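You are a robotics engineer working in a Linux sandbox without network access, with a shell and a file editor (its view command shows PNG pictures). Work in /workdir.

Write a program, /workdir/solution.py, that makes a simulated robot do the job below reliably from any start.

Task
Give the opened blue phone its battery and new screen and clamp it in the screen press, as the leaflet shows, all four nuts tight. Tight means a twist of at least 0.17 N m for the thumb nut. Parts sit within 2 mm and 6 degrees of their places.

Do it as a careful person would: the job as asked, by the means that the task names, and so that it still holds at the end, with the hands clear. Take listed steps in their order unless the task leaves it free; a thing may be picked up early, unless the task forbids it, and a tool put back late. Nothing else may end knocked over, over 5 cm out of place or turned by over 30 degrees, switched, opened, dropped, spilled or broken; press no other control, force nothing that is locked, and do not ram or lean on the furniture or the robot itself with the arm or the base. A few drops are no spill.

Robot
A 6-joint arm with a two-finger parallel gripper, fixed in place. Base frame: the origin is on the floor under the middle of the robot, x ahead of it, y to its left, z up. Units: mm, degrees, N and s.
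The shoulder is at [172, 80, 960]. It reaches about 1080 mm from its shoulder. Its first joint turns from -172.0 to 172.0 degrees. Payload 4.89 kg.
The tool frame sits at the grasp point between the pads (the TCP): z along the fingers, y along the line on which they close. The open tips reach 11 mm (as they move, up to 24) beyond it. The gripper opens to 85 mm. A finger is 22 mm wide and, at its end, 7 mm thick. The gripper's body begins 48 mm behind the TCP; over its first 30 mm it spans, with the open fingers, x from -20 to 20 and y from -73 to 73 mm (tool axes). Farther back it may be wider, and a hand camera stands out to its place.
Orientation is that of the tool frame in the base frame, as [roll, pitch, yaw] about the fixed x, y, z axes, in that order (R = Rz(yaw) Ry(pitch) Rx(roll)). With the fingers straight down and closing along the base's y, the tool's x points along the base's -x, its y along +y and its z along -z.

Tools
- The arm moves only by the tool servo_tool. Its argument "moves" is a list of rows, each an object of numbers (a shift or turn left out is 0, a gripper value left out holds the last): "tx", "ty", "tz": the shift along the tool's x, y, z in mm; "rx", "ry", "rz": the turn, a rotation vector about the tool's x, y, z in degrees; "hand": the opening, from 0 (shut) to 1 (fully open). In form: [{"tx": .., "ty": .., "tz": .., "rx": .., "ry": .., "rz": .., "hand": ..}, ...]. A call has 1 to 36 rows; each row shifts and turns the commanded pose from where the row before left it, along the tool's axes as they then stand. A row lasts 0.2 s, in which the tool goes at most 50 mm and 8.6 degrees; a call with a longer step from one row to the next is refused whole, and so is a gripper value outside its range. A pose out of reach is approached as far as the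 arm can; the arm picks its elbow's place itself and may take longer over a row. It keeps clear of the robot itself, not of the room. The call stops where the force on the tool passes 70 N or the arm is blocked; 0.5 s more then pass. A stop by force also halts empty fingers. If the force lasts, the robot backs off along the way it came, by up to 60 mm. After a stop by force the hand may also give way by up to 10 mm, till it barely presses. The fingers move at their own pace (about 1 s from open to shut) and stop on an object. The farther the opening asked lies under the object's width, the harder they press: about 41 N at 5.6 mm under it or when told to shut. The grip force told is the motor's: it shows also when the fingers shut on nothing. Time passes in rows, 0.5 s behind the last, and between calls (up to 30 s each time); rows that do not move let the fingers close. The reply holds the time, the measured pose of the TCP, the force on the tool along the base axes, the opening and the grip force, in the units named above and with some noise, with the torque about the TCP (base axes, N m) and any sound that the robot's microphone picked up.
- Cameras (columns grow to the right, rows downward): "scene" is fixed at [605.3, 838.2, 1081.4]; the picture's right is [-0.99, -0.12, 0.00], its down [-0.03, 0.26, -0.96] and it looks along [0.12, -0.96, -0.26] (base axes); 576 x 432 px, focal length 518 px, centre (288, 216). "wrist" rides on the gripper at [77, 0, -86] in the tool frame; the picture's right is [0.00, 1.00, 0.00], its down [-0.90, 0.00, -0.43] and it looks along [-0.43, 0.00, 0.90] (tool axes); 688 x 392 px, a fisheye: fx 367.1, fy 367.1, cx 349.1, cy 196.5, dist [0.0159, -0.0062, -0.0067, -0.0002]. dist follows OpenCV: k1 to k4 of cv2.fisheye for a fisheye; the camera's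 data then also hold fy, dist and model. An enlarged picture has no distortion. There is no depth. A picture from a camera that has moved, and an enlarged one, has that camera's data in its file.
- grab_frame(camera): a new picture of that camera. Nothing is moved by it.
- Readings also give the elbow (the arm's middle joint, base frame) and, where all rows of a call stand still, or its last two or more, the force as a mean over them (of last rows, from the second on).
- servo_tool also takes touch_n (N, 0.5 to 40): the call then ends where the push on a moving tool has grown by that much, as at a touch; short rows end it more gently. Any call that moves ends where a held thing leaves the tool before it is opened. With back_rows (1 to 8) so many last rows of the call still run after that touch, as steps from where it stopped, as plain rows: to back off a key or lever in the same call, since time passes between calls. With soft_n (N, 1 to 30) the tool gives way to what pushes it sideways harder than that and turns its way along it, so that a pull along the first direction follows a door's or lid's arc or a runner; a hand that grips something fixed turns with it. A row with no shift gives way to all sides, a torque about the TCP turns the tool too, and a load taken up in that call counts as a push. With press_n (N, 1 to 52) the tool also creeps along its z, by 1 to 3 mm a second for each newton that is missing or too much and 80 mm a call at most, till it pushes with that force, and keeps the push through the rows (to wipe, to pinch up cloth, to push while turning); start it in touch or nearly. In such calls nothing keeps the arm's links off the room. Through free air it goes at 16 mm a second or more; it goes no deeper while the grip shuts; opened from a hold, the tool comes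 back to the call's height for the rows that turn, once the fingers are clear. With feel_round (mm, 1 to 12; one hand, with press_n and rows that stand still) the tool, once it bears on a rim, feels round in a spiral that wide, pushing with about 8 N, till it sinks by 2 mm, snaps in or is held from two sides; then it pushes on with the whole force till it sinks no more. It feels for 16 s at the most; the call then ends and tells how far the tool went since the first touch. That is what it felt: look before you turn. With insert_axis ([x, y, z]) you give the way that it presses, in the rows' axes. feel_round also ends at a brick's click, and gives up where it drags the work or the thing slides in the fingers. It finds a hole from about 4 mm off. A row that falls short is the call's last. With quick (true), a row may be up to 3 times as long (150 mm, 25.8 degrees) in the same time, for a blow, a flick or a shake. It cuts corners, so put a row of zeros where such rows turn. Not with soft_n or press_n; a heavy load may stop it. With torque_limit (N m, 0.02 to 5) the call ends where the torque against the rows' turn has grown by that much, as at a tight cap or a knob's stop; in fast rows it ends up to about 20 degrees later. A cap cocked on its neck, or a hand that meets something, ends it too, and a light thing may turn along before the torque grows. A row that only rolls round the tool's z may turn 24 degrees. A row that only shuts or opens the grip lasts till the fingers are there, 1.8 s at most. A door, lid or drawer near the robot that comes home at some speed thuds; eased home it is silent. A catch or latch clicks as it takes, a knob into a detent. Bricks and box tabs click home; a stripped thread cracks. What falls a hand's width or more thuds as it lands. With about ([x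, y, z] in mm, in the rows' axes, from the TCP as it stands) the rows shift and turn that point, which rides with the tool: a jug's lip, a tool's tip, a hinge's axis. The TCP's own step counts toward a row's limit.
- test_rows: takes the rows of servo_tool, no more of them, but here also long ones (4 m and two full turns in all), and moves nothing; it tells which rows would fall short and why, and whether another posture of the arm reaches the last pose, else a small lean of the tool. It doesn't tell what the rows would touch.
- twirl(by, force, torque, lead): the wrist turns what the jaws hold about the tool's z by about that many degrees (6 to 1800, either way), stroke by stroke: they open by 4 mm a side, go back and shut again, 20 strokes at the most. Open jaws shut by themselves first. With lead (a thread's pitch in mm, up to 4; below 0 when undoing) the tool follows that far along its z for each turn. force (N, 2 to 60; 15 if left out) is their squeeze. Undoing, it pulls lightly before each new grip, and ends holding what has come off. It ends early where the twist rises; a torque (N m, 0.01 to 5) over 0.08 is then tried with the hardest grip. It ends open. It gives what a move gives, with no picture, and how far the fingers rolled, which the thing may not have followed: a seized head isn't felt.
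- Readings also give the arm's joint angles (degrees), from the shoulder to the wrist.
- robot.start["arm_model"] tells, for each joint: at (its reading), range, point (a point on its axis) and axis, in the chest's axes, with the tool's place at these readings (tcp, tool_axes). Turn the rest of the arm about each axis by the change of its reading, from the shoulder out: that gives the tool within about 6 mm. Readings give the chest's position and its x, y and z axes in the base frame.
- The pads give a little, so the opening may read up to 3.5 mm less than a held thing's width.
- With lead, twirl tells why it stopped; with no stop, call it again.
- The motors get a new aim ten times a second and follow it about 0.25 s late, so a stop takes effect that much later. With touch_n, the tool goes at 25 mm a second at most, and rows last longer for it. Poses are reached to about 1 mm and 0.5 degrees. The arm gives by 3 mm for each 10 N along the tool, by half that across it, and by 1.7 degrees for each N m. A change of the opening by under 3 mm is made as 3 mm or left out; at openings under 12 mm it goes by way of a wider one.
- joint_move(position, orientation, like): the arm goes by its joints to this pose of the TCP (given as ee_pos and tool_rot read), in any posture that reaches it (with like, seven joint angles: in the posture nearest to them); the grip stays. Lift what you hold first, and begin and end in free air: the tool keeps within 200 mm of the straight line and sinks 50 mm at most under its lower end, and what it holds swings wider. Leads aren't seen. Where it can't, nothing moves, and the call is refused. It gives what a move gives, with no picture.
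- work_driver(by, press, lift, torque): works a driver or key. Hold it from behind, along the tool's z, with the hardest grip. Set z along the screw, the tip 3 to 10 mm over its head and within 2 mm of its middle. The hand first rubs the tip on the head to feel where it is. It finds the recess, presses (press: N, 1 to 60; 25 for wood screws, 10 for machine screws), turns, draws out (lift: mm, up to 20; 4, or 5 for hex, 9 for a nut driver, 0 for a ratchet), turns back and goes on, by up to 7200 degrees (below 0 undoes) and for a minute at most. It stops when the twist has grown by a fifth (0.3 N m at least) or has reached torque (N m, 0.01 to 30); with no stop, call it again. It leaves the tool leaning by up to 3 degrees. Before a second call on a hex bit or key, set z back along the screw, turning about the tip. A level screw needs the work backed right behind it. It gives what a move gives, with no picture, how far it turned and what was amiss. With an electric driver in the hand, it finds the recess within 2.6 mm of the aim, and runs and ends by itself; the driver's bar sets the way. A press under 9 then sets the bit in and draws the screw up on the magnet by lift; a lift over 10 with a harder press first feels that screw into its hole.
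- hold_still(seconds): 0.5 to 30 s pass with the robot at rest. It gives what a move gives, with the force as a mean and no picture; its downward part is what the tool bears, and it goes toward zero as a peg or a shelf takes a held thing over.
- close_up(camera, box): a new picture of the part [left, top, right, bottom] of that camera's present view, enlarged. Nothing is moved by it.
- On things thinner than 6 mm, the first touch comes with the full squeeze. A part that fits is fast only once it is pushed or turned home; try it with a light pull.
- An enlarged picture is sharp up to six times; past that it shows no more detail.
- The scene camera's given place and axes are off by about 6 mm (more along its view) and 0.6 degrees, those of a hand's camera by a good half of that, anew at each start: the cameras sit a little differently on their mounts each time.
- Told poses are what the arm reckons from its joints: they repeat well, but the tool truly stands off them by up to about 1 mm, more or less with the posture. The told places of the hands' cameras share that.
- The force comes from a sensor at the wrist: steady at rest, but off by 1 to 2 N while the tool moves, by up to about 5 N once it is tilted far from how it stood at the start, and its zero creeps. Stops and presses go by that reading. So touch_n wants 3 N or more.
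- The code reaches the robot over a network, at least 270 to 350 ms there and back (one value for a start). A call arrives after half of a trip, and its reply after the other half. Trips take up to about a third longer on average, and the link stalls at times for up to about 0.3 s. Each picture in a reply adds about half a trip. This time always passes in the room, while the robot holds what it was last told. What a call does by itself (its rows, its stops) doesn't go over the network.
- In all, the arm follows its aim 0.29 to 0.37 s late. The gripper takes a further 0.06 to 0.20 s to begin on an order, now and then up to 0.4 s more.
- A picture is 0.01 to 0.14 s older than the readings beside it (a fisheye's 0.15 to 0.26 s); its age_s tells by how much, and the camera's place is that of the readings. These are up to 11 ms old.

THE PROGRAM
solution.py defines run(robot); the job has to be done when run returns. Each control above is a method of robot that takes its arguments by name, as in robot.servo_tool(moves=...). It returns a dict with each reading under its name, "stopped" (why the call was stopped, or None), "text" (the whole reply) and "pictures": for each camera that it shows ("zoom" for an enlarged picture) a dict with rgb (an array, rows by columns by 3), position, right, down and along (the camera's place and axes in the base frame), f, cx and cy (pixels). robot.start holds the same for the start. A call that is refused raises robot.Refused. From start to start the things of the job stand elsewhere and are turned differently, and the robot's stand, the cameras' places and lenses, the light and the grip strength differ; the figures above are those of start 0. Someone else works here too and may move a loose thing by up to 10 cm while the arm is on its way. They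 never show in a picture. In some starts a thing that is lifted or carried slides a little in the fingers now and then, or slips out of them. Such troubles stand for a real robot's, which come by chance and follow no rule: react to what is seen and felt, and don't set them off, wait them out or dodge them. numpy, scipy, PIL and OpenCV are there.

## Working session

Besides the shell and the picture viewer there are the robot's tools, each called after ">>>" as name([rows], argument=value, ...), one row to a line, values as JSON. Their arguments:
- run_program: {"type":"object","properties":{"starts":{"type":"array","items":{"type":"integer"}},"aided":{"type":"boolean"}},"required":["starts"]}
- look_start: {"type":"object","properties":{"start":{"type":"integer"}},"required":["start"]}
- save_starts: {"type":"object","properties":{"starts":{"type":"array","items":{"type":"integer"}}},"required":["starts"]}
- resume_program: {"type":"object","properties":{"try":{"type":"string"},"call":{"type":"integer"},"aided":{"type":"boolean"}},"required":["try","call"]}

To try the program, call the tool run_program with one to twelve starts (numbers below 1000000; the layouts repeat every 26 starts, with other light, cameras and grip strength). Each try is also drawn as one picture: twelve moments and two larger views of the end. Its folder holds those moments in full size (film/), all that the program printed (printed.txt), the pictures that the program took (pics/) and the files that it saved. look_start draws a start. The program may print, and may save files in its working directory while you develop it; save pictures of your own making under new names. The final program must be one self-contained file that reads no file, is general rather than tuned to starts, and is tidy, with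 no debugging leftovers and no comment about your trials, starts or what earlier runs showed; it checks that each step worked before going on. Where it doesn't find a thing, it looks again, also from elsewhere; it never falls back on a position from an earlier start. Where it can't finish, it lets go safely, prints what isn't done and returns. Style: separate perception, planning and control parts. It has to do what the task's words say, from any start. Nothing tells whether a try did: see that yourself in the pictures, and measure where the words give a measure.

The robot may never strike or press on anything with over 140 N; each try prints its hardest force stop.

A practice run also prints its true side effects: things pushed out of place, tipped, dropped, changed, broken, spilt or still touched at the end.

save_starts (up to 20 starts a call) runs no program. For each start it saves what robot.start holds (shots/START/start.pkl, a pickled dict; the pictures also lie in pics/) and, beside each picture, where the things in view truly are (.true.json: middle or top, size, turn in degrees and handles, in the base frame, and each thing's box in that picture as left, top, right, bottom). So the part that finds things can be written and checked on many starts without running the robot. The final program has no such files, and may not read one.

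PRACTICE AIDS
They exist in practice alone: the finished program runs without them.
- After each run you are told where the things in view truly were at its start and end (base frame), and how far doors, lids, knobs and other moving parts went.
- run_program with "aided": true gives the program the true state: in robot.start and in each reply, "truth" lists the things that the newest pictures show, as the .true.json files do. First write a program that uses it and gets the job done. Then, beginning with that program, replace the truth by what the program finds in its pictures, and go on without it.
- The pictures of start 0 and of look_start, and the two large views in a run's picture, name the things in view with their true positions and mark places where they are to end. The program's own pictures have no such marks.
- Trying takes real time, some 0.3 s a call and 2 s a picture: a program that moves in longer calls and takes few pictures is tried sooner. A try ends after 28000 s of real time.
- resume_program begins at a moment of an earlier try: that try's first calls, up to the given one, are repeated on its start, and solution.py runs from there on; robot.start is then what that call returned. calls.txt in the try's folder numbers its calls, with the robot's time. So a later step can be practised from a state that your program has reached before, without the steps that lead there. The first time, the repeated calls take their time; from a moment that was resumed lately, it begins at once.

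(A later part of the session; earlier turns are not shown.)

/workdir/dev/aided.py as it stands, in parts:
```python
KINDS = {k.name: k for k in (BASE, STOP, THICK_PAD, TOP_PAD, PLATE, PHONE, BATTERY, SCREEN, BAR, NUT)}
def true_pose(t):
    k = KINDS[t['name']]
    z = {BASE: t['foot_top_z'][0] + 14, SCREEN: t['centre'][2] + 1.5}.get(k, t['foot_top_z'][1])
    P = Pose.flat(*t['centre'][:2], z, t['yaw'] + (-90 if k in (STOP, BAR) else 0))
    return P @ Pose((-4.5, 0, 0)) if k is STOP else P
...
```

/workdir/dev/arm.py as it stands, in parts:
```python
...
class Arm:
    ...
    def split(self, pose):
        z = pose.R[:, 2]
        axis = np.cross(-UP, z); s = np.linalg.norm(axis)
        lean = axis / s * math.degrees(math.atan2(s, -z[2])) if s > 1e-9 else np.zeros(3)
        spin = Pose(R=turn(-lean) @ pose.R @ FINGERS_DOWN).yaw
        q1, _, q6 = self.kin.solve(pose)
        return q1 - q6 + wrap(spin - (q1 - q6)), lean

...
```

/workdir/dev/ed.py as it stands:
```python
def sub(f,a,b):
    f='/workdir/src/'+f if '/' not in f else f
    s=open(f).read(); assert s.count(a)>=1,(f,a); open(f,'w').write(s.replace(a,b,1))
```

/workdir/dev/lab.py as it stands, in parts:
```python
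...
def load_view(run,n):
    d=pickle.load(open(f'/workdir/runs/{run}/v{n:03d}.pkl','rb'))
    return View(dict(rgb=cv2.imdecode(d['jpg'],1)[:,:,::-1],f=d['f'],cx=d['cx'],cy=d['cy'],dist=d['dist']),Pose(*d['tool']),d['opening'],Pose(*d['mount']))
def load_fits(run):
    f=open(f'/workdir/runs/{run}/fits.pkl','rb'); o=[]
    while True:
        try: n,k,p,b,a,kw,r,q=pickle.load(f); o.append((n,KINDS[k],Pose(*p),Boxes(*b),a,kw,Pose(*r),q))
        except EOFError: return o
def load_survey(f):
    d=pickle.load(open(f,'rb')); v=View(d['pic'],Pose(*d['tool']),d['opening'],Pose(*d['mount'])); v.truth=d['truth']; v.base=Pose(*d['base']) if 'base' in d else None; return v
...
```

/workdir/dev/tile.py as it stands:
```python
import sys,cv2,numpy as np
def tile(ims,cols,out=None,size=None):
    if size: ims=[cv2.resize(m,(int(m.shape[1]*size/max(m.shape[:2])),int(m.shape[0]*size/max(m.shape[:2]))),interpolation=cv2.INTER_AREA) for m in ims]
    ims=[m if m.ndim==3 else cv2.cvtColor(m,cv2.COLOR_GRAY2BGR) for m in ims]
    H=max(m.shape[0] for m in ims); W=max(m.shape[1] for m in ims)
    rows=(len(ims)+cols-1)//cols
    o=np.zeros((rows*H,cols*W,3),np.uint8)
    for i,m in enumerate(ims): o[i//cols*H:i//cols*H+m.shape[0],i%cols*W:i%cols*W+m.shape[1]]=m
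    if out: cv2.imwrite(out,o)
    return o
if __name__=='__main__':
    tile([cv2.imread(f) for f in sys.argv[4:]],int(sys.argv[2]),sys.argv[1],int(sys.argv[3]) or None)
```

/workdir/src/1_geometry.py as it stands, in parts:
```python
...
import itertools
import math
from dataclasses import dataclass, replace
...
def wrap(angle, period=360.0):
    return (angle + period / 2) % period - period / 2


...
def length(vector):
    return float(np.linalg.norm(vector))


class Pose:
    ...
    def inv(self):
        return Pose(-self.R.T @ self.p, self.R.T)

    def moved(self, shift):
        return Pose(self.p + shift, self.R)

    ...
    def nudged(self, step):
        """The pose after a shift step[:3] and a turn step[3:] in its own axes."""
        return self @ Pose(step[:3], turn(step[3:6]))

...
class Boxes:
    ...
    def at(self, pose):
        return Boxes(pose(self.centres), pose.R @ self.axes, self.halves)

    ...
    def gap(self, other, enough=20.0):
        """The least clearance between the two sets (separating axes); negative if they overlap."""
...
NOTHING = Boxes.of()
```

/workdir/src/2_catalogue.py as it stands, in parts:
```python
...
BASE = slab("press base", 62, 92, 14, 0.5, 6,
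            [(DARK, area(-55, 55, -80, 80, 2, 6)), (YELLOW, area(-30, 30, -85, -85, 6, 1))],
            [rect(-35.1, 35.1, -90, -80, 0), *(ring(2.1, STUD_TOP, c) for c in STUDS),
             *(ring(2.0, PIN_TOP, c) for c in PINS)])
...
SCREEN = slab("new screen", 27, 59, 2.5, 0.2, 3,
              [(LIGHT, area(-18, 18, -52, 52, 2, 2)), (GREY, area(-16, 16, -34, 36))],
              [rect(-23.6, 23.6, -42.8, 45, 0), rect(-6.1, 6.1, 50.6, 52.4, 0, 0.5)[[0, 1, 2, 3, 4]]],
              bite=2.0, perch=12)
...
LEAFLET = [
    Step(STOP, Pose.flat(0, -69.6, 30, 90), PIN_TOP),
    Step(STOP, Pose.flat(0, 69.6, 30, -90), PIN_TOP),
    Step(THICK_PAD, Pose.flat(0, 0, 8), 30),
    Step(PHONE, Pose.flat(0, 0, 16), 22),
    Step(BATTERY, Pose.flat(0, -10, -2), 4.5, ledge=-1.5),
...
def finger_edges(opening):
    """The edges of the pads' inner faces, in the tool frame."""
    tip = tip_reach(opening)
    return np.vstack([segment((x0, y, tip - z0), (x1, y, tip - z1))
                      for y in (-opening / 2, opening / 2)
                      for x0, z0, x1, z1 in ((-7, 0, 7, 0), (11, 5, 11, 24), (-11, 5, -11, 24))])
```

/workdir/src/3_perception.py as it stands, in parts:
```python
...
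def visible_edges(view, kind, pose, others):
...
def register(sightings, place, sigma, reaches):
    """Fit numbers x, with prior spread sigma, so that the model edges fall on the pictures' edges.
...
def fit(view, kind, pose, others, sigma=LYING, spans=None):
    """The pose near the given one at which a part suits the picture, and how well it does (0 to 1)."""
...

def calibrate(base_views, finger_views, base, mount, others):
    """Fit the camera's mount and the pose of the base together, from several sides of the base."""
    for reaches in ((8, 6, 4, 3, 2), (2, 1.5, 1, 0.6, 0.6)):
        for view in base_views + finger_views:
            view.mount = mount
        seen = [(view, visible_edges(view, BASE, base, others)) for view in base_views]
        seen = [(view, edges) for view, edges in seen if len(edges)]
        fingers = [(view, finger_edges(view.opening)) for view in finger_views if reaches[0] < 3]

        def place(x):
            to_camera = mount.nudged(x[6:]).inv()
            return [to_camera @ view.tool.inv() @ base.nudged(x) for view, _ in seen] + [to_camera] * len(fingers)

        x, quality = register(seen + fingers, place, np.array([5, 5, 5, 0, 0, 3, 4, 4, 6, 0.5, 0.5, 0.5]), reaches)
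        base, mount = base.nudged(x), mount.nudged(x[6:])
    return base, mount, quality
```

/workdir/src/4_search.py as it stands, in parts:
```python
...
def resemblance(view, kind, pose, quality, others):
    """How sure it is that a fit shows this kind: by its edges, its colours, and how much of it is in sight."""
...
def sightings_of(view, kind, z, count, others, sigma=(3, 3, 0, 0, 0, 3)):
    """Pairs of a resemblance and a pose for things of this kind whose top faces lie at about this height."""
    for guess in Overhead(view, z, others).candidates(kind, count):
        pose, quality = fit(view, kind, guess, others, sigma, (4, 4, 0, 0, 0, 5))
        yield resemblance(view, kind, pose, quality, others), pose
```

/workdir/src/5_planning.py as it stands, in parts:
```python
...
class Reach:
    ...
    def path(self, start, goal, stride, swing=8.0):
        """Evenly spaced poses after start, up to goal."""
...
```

View /tmp/a.png

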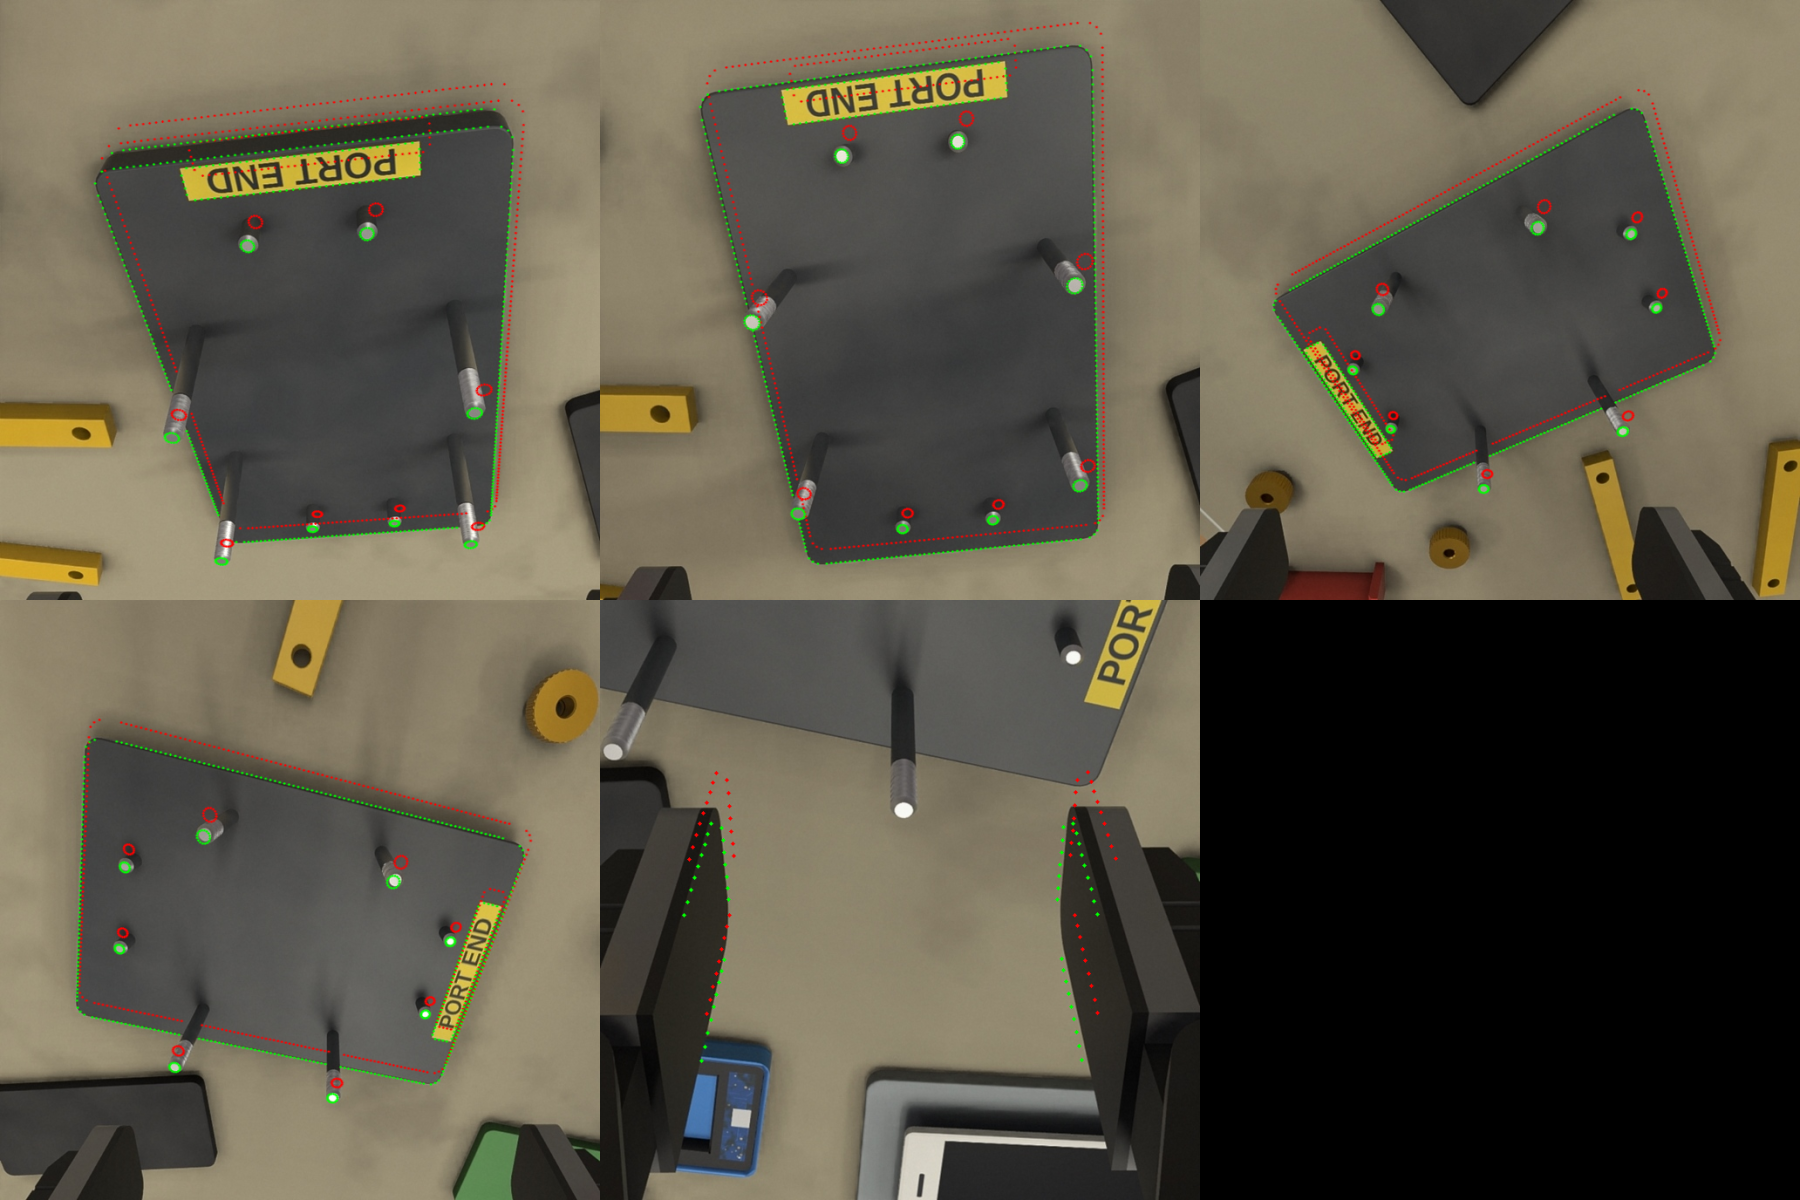

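```bash
cd /workdir; for s in 14 9 22 6; do echo "== $s"; grep -h "gripped" runs/018_start$s/log.txt | awk '{printf "%s/%s ", $3,$4}'; echo; done; grep -h -A2 "caught" runs/018_start*/log.txt | grep "caught\|down\|TROUBLE" | cut -c1-130 | head -50
cat > /tmp/t7.py <<'E'
exec(open('/workdir/dev/lab.py').read())
R={}
for d in sorted(glob.glob('/workdir/runs/018_start*')):
    run=d.split('/')[-1]
    if run.endswith('t8'): continue
    for n,k,p,b,a,kw,r,q in load_fits(run):
        if len(a)>1 and a[1] is not None and a[1][0]==10 and q>.75*k.clarity:
            v=load_view(run,n); p1,q1=fit(v,k,r,b,(3,3,.3,0,0,3)); p2,q2=fit(v,k,p1,b,(3,3,5,0,0,3)); p3,q3=fit(v,k,p1,b,(3,3,5,8,8,3))
            R.setdefault(k.name,[]).append((p2.p[2]-p.p[2],q1,q2-q1,p3.tilt,p3.p[2]-p.p[2],q3-q1,resemblance(v,k,p1,q1,b)))
for k,x in R.items():
    x=np.array(x); print(f'{k:13s}',len(x),*[np.percentile(x[:,i],[0,50,100]) for i in range(7)])
E
python /tmp/t7.py
```

```text
== 14
16.1/18.2 16.1/17.7 56.7/10.6 57.4/15.9 36.0/16.4 53.6/16.2 56.7/11.0 58.0/16.6 16.1/17.3 16.1/17.9 16.1/17.8 16.1/17.3 23.2/15.9 23.9/16.1 23.9/16.1 23.2/16.9 23.9/16.0 23.9/15.9 
== 9
16.0/25.3 16.0/25.5 16.0/25.9 56.4/15.4 57.6/21.3 35.9/21.3 53.6/19.5 56.4/15.9 56.4/16.1 58.0/25.5 58.0/25.6 16.0/25.3 16.0/25.5 23.2/21.4 23.9/25.7 23.9/25.1 23.2/21.2 23.9/25.2 23.9/25.6 
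== 22
15.9/21.1 15.9/21.0 69.9/19.5 15.9/21.0 56.8/14.7 56.8/15.3 57.7/18.8 36.0/19.2 53.6/18.3 56.3/15.4 58.3/19.4 58.0/19.5 15.9/20.7 15.9/21.1 15.9/20.4 23.2/19.5 23.2/18.8 23.2/19.0 24.1/19.5 
== 6
16.0/22.0 16.0/22.0 56.5/17.0 56.5/16.4 57.1/15.5 35.9/23.2 53.5/19.9 56.5/15.7 58.0/26.4 16.0/26.7 16.0/26.9 16.0/22.4 16.0/22.5 23.1/16.0 23.1/16.4 23.1/21.3 23.5/20.8 23.9/22.9 
[293s] caught <1.80 -0.22 -13.16 r -0.2 0.0 yaw 0.19> [1.1 0.4 1.1]
[296s] caught <-0.42 0.30 -14.77 r -0.1 -0.4 yaw -0.31> [1.1 0.5 0.2]
[298s] TROUBLE the thick pad does not go home
[444s] caught <0.08 -0.31 -2.86 r -0.0 -0.1 yaw -0.18> [-0.4 -0.3  0.6]
[447s] down <0.06 -0.31 0.14 r -0.0 -0.0 yaw 0.32> [0.1 0.2 2.5]
[518s] caught <0.04 0.35 -3.24 r -0.3 -0.1 yaw -0.06> [ 0.8 -0.4  0.2]
[522s] caught <-0.06 -0.35 -3.24 r 0.1 0.0 yaw -0.16> [-2.   0.8  9.6]
[523s] TROUBLE the clamp bar does not go home
[200s] caught <0.96 0.37 -12.64 r 0.0 -0.2 yaw 0.07> [0.  0.4 2.1]
[203s] caught <1.58 -0.31 -12.58 r 0.0 0.0 yaw -0.03> [-0.4  0.1  1.2]
[204s] TROUBLE the thick pad does not go home
[283s] caught <0.85 -0.11 -12.33 r -0.2 -0.3 yaw -0.12> [-0.4  0.3  2.2]
[286s] caught <1.62 0.42 -12.17 r 0.0 0.3 yaw -0.22> [-0.2  0.2  0.5]
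[288s] TROUBLE the thick pad does not go home
[358s] caught <0.76 -0.34 -12.79 r 0.1 -0.4 yaw -0.36> [-0.3  0.5  1.3]
[361s] caught <2.21 0.21 -12.45 r 0.0 0.4 yaw 0.14> [-1.   0.   1.2]
[362s] TROUBLE the thick pad does not go home
[416s] caught <1.13 -0.54 -13.28 r 0.0 -0.2 yaw 0.02> [-1.6 -0.2  1.9]
[420s] caught <1.06 -0.14 -12.69 r -0.2 0.0 yaw -0.08> [-0.9  0.5  1.3]
[421s] TROUBLE the thick pad does not go home
[463s] caught <0.59 0.03 -12.94 r 0.0 -0.4 yaw 0.21> [-0.5  0.6  1.9]
[466s] caught <1.35 0.06 -12.48 r 0.1 0.1 yaw -0.29> [-0.9  1.1  1.5]
[467s] TROUBLE the thick pad does not go home
[826s] caught <0.23 -0.06 -2.93 r 0.1 -0.4 yaw 0.02> [ 0.5  0.2 -0.4]
[828s] down <0.54 0.35 -5.23 r 0.3 0.3 yaw 0.02> [-1.8 -0.9  3.3]
[236s] caught <1.10 -0.41 -13.53 r -0.2 -0.0 yaw -0.15> [-0.7  0.2  0.5]
[239s] caught <0.29 -0.03 -13.50 r -0.2 -0.0 yaw 0.15> [-0.6  0.5  1. ]
[240s] TROUBLE the thick pad does not go home
[575s] caught <-0.41 0.24 -3.39 r -0.0 -0.1 yaw -0.07> [0.  0.4 1.7]
[578s] down <0.68 -0.24 -0.09 r -0.1 0.3 yaw -0.07> [-0.8  1.1  4.3]
[166s] caught <-0.75 -0.39 -5.58 r 0.1 -0.2 yaw -0.04> [ 1.2 -0.3 -0.2]
[169s] caught <-0.88 0.31 -4.09 r 0.1 -0.6 yaw 0.06> [0.5 1.  9.3]
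[171s] TROUBLE the thick pad does not go home
[1139s] caught <0.60 0.51 -1.78 r -0.1 0.0 yaw -0.09> [0.3 0.6 0.1]
[1142s] caught <-0.12 0.27 -1.97 r -0.1 -0.1 yaw 0.31> [-3.6  3.6  6.1]
[1143s] TROUBLE the thumb nut does not go home
[160s] caught <0.63 0.11 -13.09 r 0.1 -0.5 yaw 0.12> [-0.1 -0.9  0.9]
[164s] caught <2.37 0.44 -12.63 r 0.0 0.1 yaw 0.12> [ 1.3 -0.4  1.6]
[165s] TROUBLE the thick pad does not go home
[211s] caught <0.33 -0.34 -13.18 r 0.2 -0.0 yaw 0.19> [0.7 0.  1.8]
[214s] caught <2.12 0.35 -12.33 r 0.2 0.6 yaw -0.21> [-0.2  0.3  2.2]
[216s] TROUBLE the thick pad does not go home
[260s] caught <0.69 -0.80 -13.44 r -0.1 0.0 yaw -0.40> [0.1 0.5 3. ]
[264s] caught <1.51 0.32 -12.97 r 0.1 0.1 yaw 0.00> [-0.2  0.9  2.1]
[265s] TROUBLE the thick pad does not go home
[343s] caught <1.04 0.12 -13.62 r 0.2 -0.2 yaw 0.16> [-1.1  0.4  2.2]
[347s] caught <1.68 -0.03 -12.86 r 0.2 -0.0 yaw 0.16> [-0.2 -0.2  1. ]
[348s] TROUBLE the thick pad does not go home
[392s] caught <0.44 0.24 -13.51 r 0.1 -0.3 yaw 0.23> [0.3 0.  1.5]
[395s] caught <1.95 -0.49 -12.97 r 0.1 0.2 yaw -0.27> [0.4 0.  2.1]
end stop      32 [-2.26 -0.42  0.08] [0.72 0.85 0.93] [-0.01  0.    0.04] [0.03 0.43 1.53] [-1.52 -0.43  0.2 ] [0.   0.01 0.12] [0.8  0.94 1.03]
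thick pad     27 [-1.01  0.3   0.61] [0.67 0.98 0.99] [-0.    0.    0.03] [0.07 0.18 3.13] [-0.47  0.42  0.75] [-0.    0.    0.04] [0.65 1.09 1.1 ]
opened phone  8 [0.35 0.64 1.  ] [0.85 0.89 0.92] [0.   0.   0.01] [0.4  0.68 1.09] [0.7  1.14 1.57] [0.   0.01 0.05] [0.88 0.93 0.97]
flat battery  10 [-2.55 -1.13  0.19] [0.83 0.9  0.95] [-0.02  0.    0.07] [0.5  0.84 2.15] [-2.15 -0.68 -0.21] [-0.    0.01  0.09] [0.36 0.69 1.02]
new screen    8 [-0.72 -0.47 -0.33] [0.94 0.98 0.98] [-0.  0.  0.] [0.22 0.42 0.54] [-0.95 -0.52 -0.33] [0.   0.   0.01] [0.39 1.06 1.09]
top pad       10 [-0.11  0.15  0.56] [0.85 0.87 0.9 ] [0.   0.   0.01] [0.02 0.28 0.77] [-0.13  0.14  0.71] [0.   0.01 0.03] [0.95 0.96 1.  ]
press plate   13 [-1.48 -0.34  0.04] [0.67 0.88 0.96] [-0.    0.    0.02] [0.26 0.63 1.73] [-2.57 -0.52  0.18] [0.   0.02 0.15] [0.75 0.98 1.07]
clamp bar     25 [-0.42 -0.09  0.47] [0.76 0.94 0.96] [-0.    0.    0.01] [0.45 0.95 6.61] [-1.96 -0.24  0.69] [0.   0.02 0.2 ] [0.83 1.04 1.07]
thumb nut     37 [-1.47  0.16  0.96] [0.59 0.77 0.83] [-0.01 -0.    0.01] [0.21 2.57 7.21] [-1.87 -1.24  0.33] [-0.01  0.04  0.16] [0.79 1.03 1.11]
```

```bash
cd /workdir; cut -c1-150 runs/022_start14/log.txt | grep -v "  !" | head -60; tail -5 runs/022_start14/calls.txt | cut -c1-200; grep "stroke" runs/018_start9/log.txt | head -8
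```

```text
[1089s] base:[824.0, -152.0]-90 stop:90/771 stop:-90/771 bar:-90/794 bar:90/794 nut:150/807 nut:-87/807 nut:-120/807 nut:151/807
[1102s] 0 0 [0.02] [-2.2  3.4  0.8] base:[824.0, -152.0]-90 stop:90/771 stop:-90/771 bar:-90/794 bar:90/794 nut:30/806 nut:-87/807 nut:-120/807 nut:15
[1120s] 0 1 [0.03] [-1.8  3.1  0.3] base:[824.0, -152.0]-90 stop:90/771 stop:-90/771 bar:-90/794 bar:90/794 nut:30/806 nut:152/806 nut:-120/807 nut:15
[1138s] 0 2 [0.04] [-1.8  5.2  0.3] base:[824.0, -152.0]-90 stop:90/771 stop:-90/771 bar:-90/794 bar:90/794 nut:30/806 nut:152/806 nut:119/806 nut:151
[1156s] 0 3 [0.02] [-3.   5.2  0.9] base:[824.0, -152.0]-90 stop:90/771 stop:-90/771 bar:-90/794 bar:90/794 nut:30/806 nut:152/806 nut:119/806 nut:30/
[1173s] 1 0 [0.02] [-0.7  1.   0. ] base:[824.0, -152.0]-90 stop:90/771 stop:-90/771 bar:-90/794 bar:90/794 nut:-10/806 nut:152/806 nut:119/806 nut:30
[1188s] 1 1 [0.05] [-4.1  1.6  0.3] base:[824.0, -152.0]-90 stop:90/771 stop:-90/771 bar:-90/794 bar:90/794 nut:-10/806 nut:112/806 nut:119/806 nut:30
[1202s] 1 2 [0.05] [-0.6  1.   0.3] base:[824.0, -152.0]-90 stop:90/771 stop:-90/771 bar:-90/794 bar:90/794 nut:-10/806 nut:112/806 nut:80/806 nut:30/
[1218s] 1 3 [0.04] [-3.1  3.9  1.1] base:[824.0, -152.0]-90 stop:90/771 stop:-90/771 bar:-90/794 bar:90/794 nut:-10/806 nut:112/806 nut:80/806 nut:-10
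[1234s] 2 0 [0.07, 0.07] [-0.3  3.7  0.9] base:[824.0, -152.0]-90 stop:90/771 stop:-90/771 bar:-90/794 bar:90/794 nut:-40/806 nut:112/806 nut:80/806 n
[1250s] 2 1 [0.07, 0.12] [-2.6  1.4  0.7] base:[824.0, -152.0]-90 stop:90/771 stop:-90/771 bar:-90/794 bar:90/794 nut:-40/806 nut:88/806 nut:80/806 nu
[1266s] 2 2 [0.07, 0.11] [-3.3  0.8  0.8] base:[824.0, -152.0]-90 stop:90/771 stop:-90/771 bar:-90/794 bar:90/794 nut:-40/806 nut:88/806 nut:50/806 nu
[1282s] 2 3 [0.05, 0.13] [-3.4  1.2  3. ] base:[824.0, -152.0]-90 stop:90/771 stop:-90/771 bar:-90/794 bar:90/794 nut:-40/806 nut:88/806 nut:50/806 nu
[1298s] 3 0 [0.17, 0.07] [-3.6  2.1  0.1] base:[824.0, -152.0]-90 stop:90/771 stop:-90/771 bar:-90/794 bar:90/794 nut:-56/806 nut:88/806 nut:50/806 nu
[1313s] 3 1 [0.19, 0.28] [-2.7  1.   0.5] base:[824.0, -152.0]-90 stop:90/771 stop:-90/771 bar:-90/794 bar:90/794 nut:-56/806 nut:63/806 nut:50/806 nu
[1329s] 3 2 [0.16, 0.22] [-2.9  1.4  0.2] base:[824.0, -152.0]-90 stop:90/771 stop:-90/771 bar:-90/794 bar:90/794 nut:-56/806 nut:63/806 nut:37/806 nu
[1346s] 3 3 [0.04, 0.2] [-2.7  1.9 -0.3] base:[824.0, -152.0]-90 stop:90/771 stop:-90/771 bar:-90/794 bar:90/794 nut:-56/806 nut:63/806 nut:37/806 nut
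[1362s] 4 0 [0.27, 0.22] [-2.5  1.   1. ] base:[824.0, -152.0]-90 stop:90/771 stop:-90/771 bar:-90/794 bar:90/794 nut:-71/806 nut:63/806 nut:37/806 nu
[1378s] 4 1 [0.16, 0.19] [0.1 2.5 0.5] base:[824.0, -152.0]-90 stop:90/771 stop:-90/771 bar:-90/794 bar:90/794 nut:-71/806 nut:61/806 nut:37/806 nut:-
[1393s] 4 2 [0.26, 0.16] [-2.   1.7  0.8] base:[824.0, -152.0]-90 stop:90/771 stop:-90/771 bar:-90/794 bar:90/794 nut:-71/806 nut:61/806 nut:23/806 nu
[1409s] 4 3 [0.2, 0.02] [-2.4  1.7  0.5] base:[824.0, -152.0]-90 stop:90/771 stop:-90/771 bar:-90/794 bar:90/794 nut:-71/806 nut:61/806 nut:23/806 nut
[1425s] 5 0 [0.07, 0.25] [-2.4  1.8  0.8] base:[824.0, -152.0]-90 stop:90/771 stop:-90/771 bar:-90/794 bar:90/794 nut:-73/806 nut:61/806 nut:23/806 nu
[1441s] 5 1 [0.16, 0.19] [0.8 0.5 0.1] base:[824.0, -152.0]-90 stop:90/771 stop:-90/771 bar:-90/794 bar:90/794 nut:-73/806 nut:60/806 nut:23/806 nut:-
[1457s] 5 2 [0.25, 0.18] [-1.7  1.7  0.5] base:[824.0, -152.0]-90 stop:90/771 stop:-90/771 bar:-90/794 bar:90/794 nut:-73/806 nut:60/806 nut:22/806 nu
[1472s] 5 3 [0.24, 0.07] [-1.8  1.9  1.2] base:[824.0, -152.0]-90 stop:90/771 stop:-90/771 bar:-90/794 bar:90/794 nut:-73/806 nut:60/806 nut:22/806 nu
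[1488s] 6 0 [0.08, 0.28] [-2.4  1.5  0.2] base:[824.0, -152.0]-90 stop:90/771 stop:-90/771 bar:-90/794 bar:90/794 nut:-74/806 nut:60/806 nut:22/806 nu
[1504s] 6 1 [0.18, 0.17] [-2.4  2.   2.1] base:[824.0, -152.0]-90 stop:90/771 stop:-90/771 bar:-90/794 bar:90/794 nut:-74/806 nut:59/806 nut:22/806 nu
[1520s] 6 2 [0.19, 0.18] [-2.4  1.8  0.8] base:[824.0, -152.0]-90 stop:90/771 stop:-90/771 bar:-90/794 bar:90/794 nut:-74/806 nut:59/806 nut:21/806 nu
[1535s] 6 3 [0.27, 0.08] [-3.5  2.   0.5] base:[824.0, -152.0]-90 stop:90/771 stop:-90/771 bar:-90/794 bar:90/794 nut:-74/806 nut:59/806 nut:21/806 nu
[1551s] 7 0 [0.08, 0.27] [-3.   1.1  1.5] base:[824.0, -152.0]-90 stop:90/771 stop:-90/771 bar:-90/794 bar:90/794 nut:-76/806 nut:59/806 nut:21/806 nu
[1567s] 7 1 [0.19, 0.13] [-1.6  2.4  1. ] base:[824.0, -152.0]-90 stop:90/771 stop:-90/771 bar:-90/794 bar:90/794 nut:-76/806 nut:58/806 nut:21/806 nu
[1583s] 7 2 [0.16, 0.05] [-3.7  2.8  1.3] base:[824.0, -152.0]-90 stop:90/771 stop:-90/771 bar:-90/794 bar:90/794 nut:-76/806 nut:58/806 nut:20/806 nu
[1599s] 7 3 [0.28, 0.11] [-1.9  1.5  0.1] base:[824.0, -152.0]-90 stop:90/771 stop:-90/771 bar:-90/794 bar:90/794 nut:-76/806 nut:58/806 nut:20/806 nu
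[1615s] 8 0 [0.12, 0.25] [-3.   0.8  1.1] base:[824.0, -152.0]-90 stop:90/771 stop:-90/771 bar:-90/794 bar:90/794 nut:-77/806 nut:58/806 nut:20/806 nu
[1631s] 8 1 [0.18, 0.11] [-2.4  1.6  0.6] base:[824.0, -152.0]-90 stop:90/771 stop:-90/771 bar:-90/794 bar:90/794 nut:-77/806 nut:58/806 nut:20/806 nu
[1648s] 8 2 [0.13, 0.18] [-3.2  2.1  0.8] base:[824.0, -152.0]-90 stop:90/771 stop:-90/771 bar:-90/794 bar:90/794 nut:-77/806 nut:58/806 nut:19/806 nu
[1664s] 8 3 [0.28, 0.12] [-3.1  2.9  1.2] base:[824.0, -152.0]-90 stop:90/771 stop:-90/771 bar:-90/794 bar:90/794 nut:-77/806 nut:58/806 nut:19/806 nu
854 1661.8 s servo_tool
855 1663.8 s servo_tool
856 1664.1 s close_up
857 1667.2 s hold_still
858 1667.5 s close_up
[570s] stroke 166.72 None [0.  0.4 0.1] 0.04 [-0.17  0.1  -0.04]
[581s] stroke 330.01 None [3.6 1.  2.1] 0.02 [ 0.43  0.1  -0.02]
[593s] stroke 329.98 None [2.9 1.5 0. ] 0.03 [ 0.33 -0.    0.2 ]
[606s] stroke 330.03 None [0.  0.1 3.1] 0.04 [-0.17  0.2  -0.09]
[619s] stroke 330.04 None [0.1 0.3 2.7] 0.05 [-0.07  0.1   0.83]
[630s] stroke 329.97 None [ 0.6 -0.2  3.1] 0.03 [ 0.33 -0.1   0.25]
[639s] stroke 163.25 None [ 0.  -0.4  3.7] 0.01 [-0.37 -0.1   0.9 ]
[676s] stroke 158.03 None [-6.4  0.1  1.4] 0.03 [-0.99 -0.08  0.04]
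```

```bash
cd /workdir; grep -h "stroke" runs/018_start*/log.txt | grep -v "None" | grep -v twirl | cut -c1-200 | head; grep -h "stroke" runs/018_start*/log.txt | grep -v twirl | wc -l; grep -h "stroke" runs/018_start*/log.txt | grep -v twirl | sed 's/.*\] \([-0-9.]*\) \[.*/\1/' | sort -n | uniq -c; grep -h "placed thumb" runs/018_start*/log.txt | cut -c1-120; grep -h -B1 "stroke 1[0-9][0-9]" runs/018_start*/log.txt | grep down
```

```text
[1283s]   ! stopped: it turns too hard, or the strokes slip, at about 0.19 N m
197
      3 -0.02
     10 -0.01
     17 0.0
      1 [1283s]   ! stopped: it turns too hard, or the strokes slip, at about 0.19 N m
     22 0.01
     42 0.02
     51 0.03
     39 0.04
     11 0.05
      1 0.06
[600s] placed thumb nut <-0.15 -0.13 0.87 r -0.1 0.0 yaw -0.00> 0.79
[707s] placed thumb nut <-0.07 0.17 0.74 r 0.1 -0.0 yaw -0.00> 0.81
[848s] placed thumb nut <0.17 0.18 0.67 r 0.0 -0.2 yaw -0.00> 0.82
[994s] placed thumb nut <-0.42 -0.09 0.29 r 0.1 -0.2 yaw -0.00> 0.81
[681s] placed thumb nut <-0.07 -0.11 0.77 r -0.2 0.1 yaw -0.00> 0.78
[793s] placed thumb nut <-0.06 0.11 0.79 r 0.1 -0.0 yaw -0.00> 0.78
[932s] placed thumb nut <0.06 -0.07 0.76 r -0.2 0.1 yaw -0.00> 0.79
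[1076s] placed thumb nut <0.02 0.00 0.82 r 0.1 0.0 yaw 0.00> 0.79
[687s] placed thumb nut <-0.24 0.04 0.70 r 0.1 0.1 yaw 0.00> 0.71
[798s] placed thumb nut <0.10 -0.15 0.74 r -0.1 0.0 yaw -0.00> 0.73
[906s] placed thumb nut <-0.03 0.26 0.61 r 0.0 -0.1 yaw -0.00> 0.71
[1017s] placed thumb nut <-0.13 0.10 0.76 r 0.2 0.1 yaw 0.00> 0.75
[684s] placed thumb nut <-0.14 0.10 0.90 r 0.1 -0.0 yaw -0.00> 0.7
[798s] placed thumb nut <-0.03 0.23 0.78 r 0.1 -0.1 yaw -0.00> 0.68
[933s] placed thumb nut <-0.13 0.12 1.00 r 0.2 -0.0 yaw -0.00> 0.75
[1075s] placed thumb nut <-0.21 -0.06 0.90 r 0.0 0.1 yaw 0.00> 0.73
[773s] placed thumb nut <-0.05 -0.14 0.67 r -0.1 -0.1 yaw 0.00> 0.79
[883s] placed thumb nut <-0.11 0.13 0.58 r 0.1 0.0 yaw 0.00> 0.78
[993s] placed thumb nut <-0.54 0.02 1.04 r -0.0 -0.1 yaw 0.00> 0.51
[1105s] placed thumb nut <-0.23 0.04 0.77 r 0.1 0.1 yaw 0.00> 0.81
[868s] placed thumb nut <-0.09 0.18 0.66 r 0.1 -0.1 yaw -0.00> 0.76
[988s] placed thumb nut <-0.07 0.10 0.52 r 0.1 -0.1 yaw -0.00> 0.78
[1100s] placed thumb nut <-0.05 -0.21 0.48 r -0.1 0.0 yaw -0.00> 0.77
[1255s] placed thumb nut <0.11 -0.08 0.79 r -0.1 0.0 yaw -0.00> 0.8
[644s] placed thumb nut <-0.01 0.08 0.10 r -0.1 -0.2 yaw 0.00> 0.83
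[755s] placed thumb nut <0.16 -0.39 0.48 r -0.1 -0.1 yaw 0.00> 0.72
[890s] placed thumb nut <0.42 -0.13 0.43 r 0.0 -0.1 yaw -0.00> 0.77
[1029s] placed thumb nut <0.02 -0.04 -0.03 r 0.1 0.1 yaw 0.00> 0.84
[523s] down <-0.07 0.13 -6.66 r 0.0 -0.0 yaw -0.19> [ 0.8  0.3 -0.8]
[628s] down <-0.11 0.07 -6.35 r -0.1 -0.1 yaw 0.02> [ 0.  -0.5 -0.1]
[769s] down <-0.04 -0.03 -6.25 r 0.1 -0.3 yaw -0.18> [ 0.5  0.1 -0.3]
[912s] down <0.04 -0.07 -6.31 r -0.2 -0.1 yaw -0.09> [ 0.4  0.9 -0.4]
[599s] down <0.15 0.40 -6.44 r 0.3 -0.1 yaw -0.17> [ 0.4 -0.2  0. ]
[712s] down <-0.29 0.69 -6.19 r 0.4 -0.0 yaw -0.19> [1.1 0.4 0. ]
[854s] down <0.10 0.07 -6.10 r -0.1 0.1 yaw -0.06> [ 1.   0.1 -0.1]
[990s] down <0.08 0.09 -6.37 r -0.1 0.0 yaw 0.13> [ 1.5 -0.2  0.9]
[606s] down <0.00 0.14 -6.17 r -0.0 -0.1 yaw -0.01> [ 0.   0.1 -0.2]
[718s] down <0.17 -0.18 -6.45 r -0.1 -0.1 yaw 0.18> [ 0.5 -0.1 -0.4]
[828s] down <0.54 0.35 -5.23 r 0.3 0.3 yaw 0.02> [-1.8 -0.9  3.3]
[937s] down <-0.85 0.05 -5.96 r -0.2 0.0 yaw -0.15> [0.5 0.3 0.2]
[609s] down <-0.19 -0.06 -5.95 r 0.1 -0.1 yaw 0.08> [0.1 0.4 0.6]
[721s] down <0.18 0.11 -5.97 r -0.1 -0.1 yaw 0.08> [-0.2  0.4  0.6]
[855s] down <-0.03 0.25 -6.11 r -0.0 -0.1 yaw -0.11> [-1.   0.7  3.8]
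[999s] down <0.06 -0.03 -6.29 r -0.1 0.2 yaw 0.13> [-0.2  0.8  0.6]
[692s] down <0.09 0.15 -6.37 r 0.3 -0.1 yaw 0.00> [0.6 1.4 2.5]
[802s] down <0.20 0.28 -6.14 r 0.2 -0.0 yaw 0.08> [-0.8  1.1  0.7]
[912s] down <-0.11 0.05 -6.05 r -0.0 0.0 yaw -0.08> [-0.6  1.2  0.3]
[1024s] down <-0.03 0.22 -5.89 r -0.1 0.0 yaw 0.09> [-0.8  0.8  0.7]
[788s] down <-0.61 -0.18 -6.17 r -0.2 0.1 yaw 0.04> [0.2 0.1 0.2]
[906s] down <-0.42 -0.11 -5.99 r -0.2 -0.1 yaw 0.09> [ 0.1 -0.2  1.1]
[1020s] down <0.07 -0.06 -6.13 r -0.2 0.0 yaw -0.03> [0.1 0.3 0.6]
[1181s] down <-0.67 0.37 -6.27 r 0.0 0.3 yaw 0.27> [0.5 0.2 1.2]
[566s] down <-0.04 0.17 -6.57 r 0.0 -0.2 yaw -0.04> [0.  0.1 0.5]
[672s] down <0.43 -0.32 -6.18 r 0.2 0.1 yaw 0.16> [-0.5 -0.3  0.6]
[811s] down <0.43 -0.27 -6.07 r 0.1 -0.2 yaw 0.09> [-0.2 -0.1  0.4]
[955s] down <0.16 -0.04 -6.59 r 0.0 0.1 yaw 0.04> [-0.1  0.6  0.5]
```

```bash
cd /workdir; cat > /tmp/e2.py <<'E'
import sys; sys.path.insert(0,'/workdir/dev')
from ed import sub
P='/workdir/src/3_perception.py'
s=open(P).read(); s=s[:s.index('def calibrate(')]+'''def rough_mount(views, base):
    """A first idea of the camera's mount and the base's pose: the shifts that reconcile views from several sides."""
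    places = []
    for view in views:
        pose = base
        for span in (16, 4):
            pose, _ = fit(view, BASE, pose, NOTHING, (5, 5, 5, 0, 0, 2), (span, span, span, 0, 0, 0))
        places.append(pose.p - base.p)
    system = np.vstack([np.c_[np.eye(3), -view.tool.R] for view in views] + [np.c_[np.zeros((3, 3)), np.eye(3) / 6]])
    x = np.linalg.lstsq(system, np.r_[np.ravel(places), 0, 0, 0], rcond=None)[0]
    return base.moved(x[:3]), views[0].mount.moved(x[3:])


def calibrate(base_views, finger_view, base, mount, height_sigma):
    """Fit the camera's mount and the pose of the base together."""
    for view in base_views:
        view.mount = mount
    seen = [(view, visible_edges(view, BASE, base, NOTHING)) for view in base_views]

    def place(x):
        to_camera = mount.nudged(x[6:]).inv()
        return [to_camera @ view.tool.inv() @ base.nudged(x) for view in base_views] + [to_camera]

    x, quality = register(seen + [(finger_view, finger_edges(finger_view.opening))], place,
                          np.array([5, 5, height_sigma, 0, 0, 3, 4, 4, 6, 0.5, 0.5, 0.5]), (2, 2, 1.5, 1, 0.6, 0.6))
    return base.nudged(x), mount.nudged(x[6:]), quality
'''
open(P,'w').write(s)
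E
python /tmp/e2.py
cat >> src/4_search.py <<'E'


def search_closely(view, kind, heights, others):
    """Sightings in a near view of a part that may lie at any of the heights, and may lean on something."""
    free = (3, 3, 4, 6, 6, 3)
    level = sorted((s for z in heights for s in sightings_of(view, kind, z, 2, others, (3, 3, 4, 0, 0, 3))),
                   key=lambda sighting: -sighting[0])
    for score, pose in level[:6]:
        options = [(score + 0.06, pose)]
        for lean in itertools.product((-12, 0, 12), repeat=2):
            leaning, _ = fit(view, kind, pose.nudged((0, 0, 0, *lean, 0)), others, free, (4, 4, 6, 0, 0, 0))
            leaning, quality = fit(view, kind, leaning, others, free)
            options.append((resemblance(view, kind, leaning, quality, others), leaning))
        yield max(options, key=lambda option: option[0])


def sort_out(sightings, wanted, fitted):
    """The best of the sightings (resemblance, kind, pose) that do not share a place, as many as are wanted."""
    chosen = []
    for score, kind, pose in sorted(sightings, key=lambda sighting: -sighting[0]):
        solid = kind.solid.at(pose)
        if (sum(k is kind for _, k, _ in chosen) < wanted[kind]
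                and all(solid.gap(k.solid.at(p), 1.0) > -4 for _, k, p in chosen)
                and all(t.kind is not kind or length(t.pose.p - pose.p) > 12 for t in fitted)):
            chosen.append((score, kind, pose))
    return chosen
E
sed -i 's/^import math$/import math\nfrom collections import Counter/' src/1_geometry.py
cat > dev/stocktest.py <<'E'
exec(open('/workdir/dev/lab.py').read())
def err(k,P,Q): return length((P.p-Q.p)[:2]), abs(wrap(P.yaw-Q.yaw,180 if k is SCREEN else k.period)) if k.period else 0
for d in sorted(glob.glob('/workdir/runs/018_start*')):
    if sys.argv[1:] and d.split('start')[-1] not in sys.argv[1:]: continue
    run=d.split('/')[-1]; t0=time.time(); B=[load_survey(f'{d}/{n}.pkl') for n in ('b00','b35')]; told=B[0].mount
    TB=true_pose([t for v in B for t in v.truth if t['name']=='press base'][0])
    for bv in B:
        s,base=max(((s,p) for z in range(690,830,22) for s,p in sightings_of(bv,BASE,z,1,NOTHING,(5,5,15,0,0,3))),key=lambda a:a[0],default=(0,None))
        if s>.55: break
    o=f'{run} base {s:.2f} {(TB.inv()@base).p}'
    C=[load_view(run,n) for n in range(1,6)]
    for v in C: v.mount=told
    base,mount=rough_mount(C[:4],base); o+=f' rough {(TB.inv()@base).p}'
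    base,mount,q=calibrate(C[:4]+[bv],C[4],base,mount,5); print(o,'cal',TB.inv()@base,round(q,2),f'{time.time()-t0:.0f}s')
    V=[load_survey(f'{d}/s0{i}.pkl') for i in (1,2,3)]+B; mat=base.p[2]-14
    for v in V: v.mount=mount
    T={(t['name'],tuple(t['centre'])):t for v in V+[load_survey(f'{d}/s0{i}.pkl') for i in (4,5)] for t in v.truth if t['name'] in KINDS}
    wanted=Counter(s.kind for s in LEAFLET)
    S=[(s,k,p) for v in V for k in wanted for s,p in sightings_of(v,k,mat+k.height+k.perch,wanted[k]+2,BASE.solid.at(base))]
    out=[]
    for s,k,p in sort_out(S,wanted+wanted+wanted,[]):
        e=min(err(k,p,true_pose(t)) for t in T.values() if t['name']==k.name)
        ok=e[0]<8 and e[1]<10
        if s>.4 and (not ok or s<.8 or e[0]>3): out.append(f"{'' if ok else 'FALSE-'}{k.name.split()[-1]} {s:.2f}"+(f' e{e[0]:.0f}' if ok else f' {p.p[:2].round()}'))
    ch=sort_out(S,wanted,[]); good=sum(min(err(k,p,true_pose(t)) for t in T.values() if t['name']==k.name)[0]<8 for s,k,p in ch)
    print('    ',good,' | '.join(out),flush=True)
E
python dev/stocktest.py
```

```text
018_start11 base 0.81 [ 0.59  1.02 -5.51] rough [0.01 0.12 0.78] cal <0.13 0.08 0.43 r 0.0 0.0 yaw -0.08> 0.82 5s
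     14 phone 0.71 e1 | battery 0.65 e2 | FALSE-pad 0.65 [ 601. -559.] | FALSE-pad 0.58 [ 597. -684.] | FALSE-plate 0.56 [759.  28.] | FALSE-bar 0.54 [1019.  565.] | FALSE-plate 0.52 [1143.  259.] | FALSE-pad 0.52 [690. 221.] | FALSE-stop 0.47 [951. 542.]
018_start13 base 0.70 [-0.74 -5.48 -2.21] rough [ 0.45 -0.38 -1.01] cal <0.45 -0.47 0.11 r 0.0 0.0 yaw -0.26> 0.82 5s
     14 FALSE-plate 0.75 [662.  49.] | phone 0.73 e1 | pad 0.69 e0 | FALSE-pad 0.63 [ 498. -653.] | screen 0.55 e1 | FALSE-pad 0.54 [ 502. -452.] | FALSE-screen 0.52 [1010.   85.] | FALSE-pad 0.52 [952. 554.] | FALSE-stop 0.51 [817. 533.] | FALSE-battery 0.48 [972. 104.] | FALSE-plate 0.46 [657. 137.] | FALSE-bar 0.45 [897. 574.] | FALSE-pad 0.43 [951. 219.]
018_start14 base 0.72 [3.25 1.18 0.07] rough [-0.93  0.02  0.12] cal <-0.90 0.08 -0.73 r 0.0 0.0 yaw 0.06> 0.83 4s
     14 battery 0.75 e2 | stop 0.74 e1 | phone 0.64 e1 | FALSE-screen 0.63 [720.  75.] | FALSE-pad 0.60 [ 552. -512.] | FALSE-plate 0.58 [706.  74.] | FALSE-stop 0.57 [857. 583.] | FALSE-pad 0.57 [ 551. -636.] | FALSE-pad 0.54 [676. 239.] | FALSE-stop 0.49 [ 795. -446.] | FALSE-bar 0.45 [968. 616.] | FALSE-bar 0.44 [929. 602.] | FALSE-stop 0.43 [898. 570.] | FALSE-plate 0.42 [703. 173.]
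018_start15 base 0.77 [ 7.2   0.34 -6.07] rough [ 0.65 -0.61 -0.25] cal <0.61 -0.65 0.32 r 0.0 0.0 yaw 0.45> 0.83 5s
     14 phone 0.71 e1 | screen 0.65 e0 | FALSE-battery 0.53 [722. 102.] | FALSE-pad 0.53 [ 550. -686.] | FALSE-pad 0.52 [ 551. -453.] | FALSE-screen 0.50 [997.  90.] | FALSE-nut 0.48 [905. 508.] | FALSE-pad 0.47 [1000.  552.] | FALSE-plate 0.47 [1115.  -83.] | FALSE-plate 0.47 [661. 105.] | battery 0.45 e1 | FALSE-stop 0.41 [ 903. -356.]
018_start17 base 0.80 [-1.57 -0.88 -6.09] rough [-0.29 -0.    0.27] cal <-0.14 0.08 0.29 r 0.0 0.0 yaw 0.68> 0.81 4s
     14 battery 0.80 e0 | battery 0.77 e3 | battery 0.75 e2 | phone 0.74 e2 | FALSE-plate 0.74 [621. 336.] | FALSE-screen 0.68 [635. 329.] | FALSE-pad 0.59 [ 500. -547.] | FALSE-plate 0.58 [ 742. -706.] | FALSE-pad 0.54 [620. 481.] | FALSE-screen 0.53 [841. 401.] | FALSE-pad 0.52 [ 499. -411.] | FALSE-nut 0.43 [923.  84.]
018_start18 base 0.80 [ 0.14  0.39 -2.43] rough [-0.39  0.05  1.41] cal <-0.39 0.03 0.91 r 0.0 0.0 yaw 0.28> 0.82 5s
     14 screen 0.79 e1 | screen 0.79 e0 | nut 0.72 e2 | battery 0.71 e2 | FALSE-plate 0.65 [764. 104.] | phone 0.62 e1 | FALSE-pad 0.57 [695. 320.] | FALSE-pad 0.55 [ 601. -475.] | FALSE-pad 0.55 [ 600. -611.] | FALSE-bar 0.43 [972. 624.] | FALSE-plate 0.41 [748. 196.]
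018_start2 base 0.89 [ -0.51   5.25 -13.18] rough [ 0.08 -0.36 -2.1 ] cal <-0.00 -0.53 0.38 r 0.0 0.0 yaw -0.06> 0.86 4s
     14 battery 0.78 e3 | battery 0.73 e3 | phone 0.69 e2 | FALSE-plate 0.66 [646. 207.] | FALSE-screen 0.58 [658. 205.] | FALSE-pad 0.56 [ 501. -565.] | FALSE-plate 0.55 [1080.  -77.] | FALSE-pad 0.48 [ 503. -404.] | FALSE-stop 0.43 [ 840. -353.]
018_start22 base 0.91 [ 0.2   4.38 -2.98] rough [ 0.05 -0.07  0.88] cal <-0.02 -0.06 0.88 r 0.0 0.0 yaw 0.32> 0.85 4s
     14 FALSE-plate 0.77 [702. 140.] | battery 0.74 e2 | FALSE-screen 0.70 [714. 139.] | battery 0.69 e2 | phone 0.67 e2 | FALSE-pad 0.65 [ 553. -420.] | FALSE-pad 0.59 [ 548. -618.] | FALSE-plate 0.49 [703. 201.] | FALSE-stop 0.47 [ 963. -371.] | FALSE-bar 0.46 [927. 647.] | FALSE-pad 0.44 [997. 320.]
018_start6 base 0.69 [ 3.22 -5.1  -8.76] rough [-0.18 -0.1  -0.98] cal <-0.25 -0.12 -0.48 r 0.0 0.0 yaw 0.52> 0.85 4s
     14 battery 0.76 e2 | FALSE-plate 0.74 [760. 126.] | phone 0.72 e1 | FALSE-pad 0.62 [ 602. -494.] | FALSE-pad 0.59 [726. 288.] | FALSE-nut 0.52 [1169. -153.] | FALSE-pad 0.52 [ 599. -622.] | FALSE-plate 0.50 [1143.  366.] | FALSE-bar 0.50 [981. 638.] | FALSE-stop 0.41 [942. 594.]
018_start7 base 0.82 [ 2.75  2.26 -7.99] rough [ 0.44  0.16 -1.01] cal <0.50 0.05 -0.65 r 0.0 0.0 yaw 0.16> 0.82 7s
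     14 screen 0.79 e1 | battery 0.77 e1 | battery 0.73 e2 | phone 0.69 e2 | battery 0.68 e2 | FALSE-bar 0.68 [1185. -116.] | FALSE-plate 0.67 [ 646. -298.] | FALSE-plate 0.54 [  -11. -1010.] | FALSE-nut 0.52 [1180.  -30.] | FALSE-pad 0.51 [ 714. -121.] | FALSE-pad 0.51 [   4. -703.] | FALSE-nut 0.48 [1086.  -91.] | FALSE-pad 0.47 [  91. -619.] | FALSE-nut 0.46 [ 511. -472.] | FALSE-stop 0.43 [1071.  -68.] | FALSE-nut 0.41 [1153.  -29.] | FALSE-stop 0.41 [1091. -146.]
018_start8 base 0.61 [ 3.79  9.17 -0.94] rough [ 0.27 -0.02  0.66] cal <0.38 0.04 0.71 r 0.0 0.0 yaw 0.16> 0.82 4s
     14 stop 0.79 e0 | nut 0.77 e2 | battery 0.73 e1 | FALSE-plate 0.67 [714.  91.] | phone 0.65 e1 | FALSE-pad 0.64 [ 601. -508.] | FALSE-bar 0.60 [1003.  575.] | FALSE-pad 0.57 [726. 239.] | FALSE-pad 0.54 [ 599. -640.] | FALSE-plate 0.47 [1134.  -31.]
018_start9 base 0.74 [ 3.7 -1.4 -0.3] rough [ 0.75 -0.39  1.67] cal <0.74 -0.41 0.36 r 0.0 0.0 yaw 0.40> 0.85 4s
     14 FALSE-plate 0.69 [690.  75.] | FALSE-pad 0.65 [ 552. -577.] | screen 0.63 e0 | FALSE-pad 0.60 [ 552. -393.] | FALSE-plate 0.56 [ 760. -823.] | FALSE-pad 0.56 [678. 338.] | FALSE-screen 0.52 [940. 265.] | battery 0.49 e1 | FALSE-nut 0.42 [1182.   46.] | FALSE-bar 0.42 [924. 655.] | FALSE-pad 0.41 [1001.  369.]
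```

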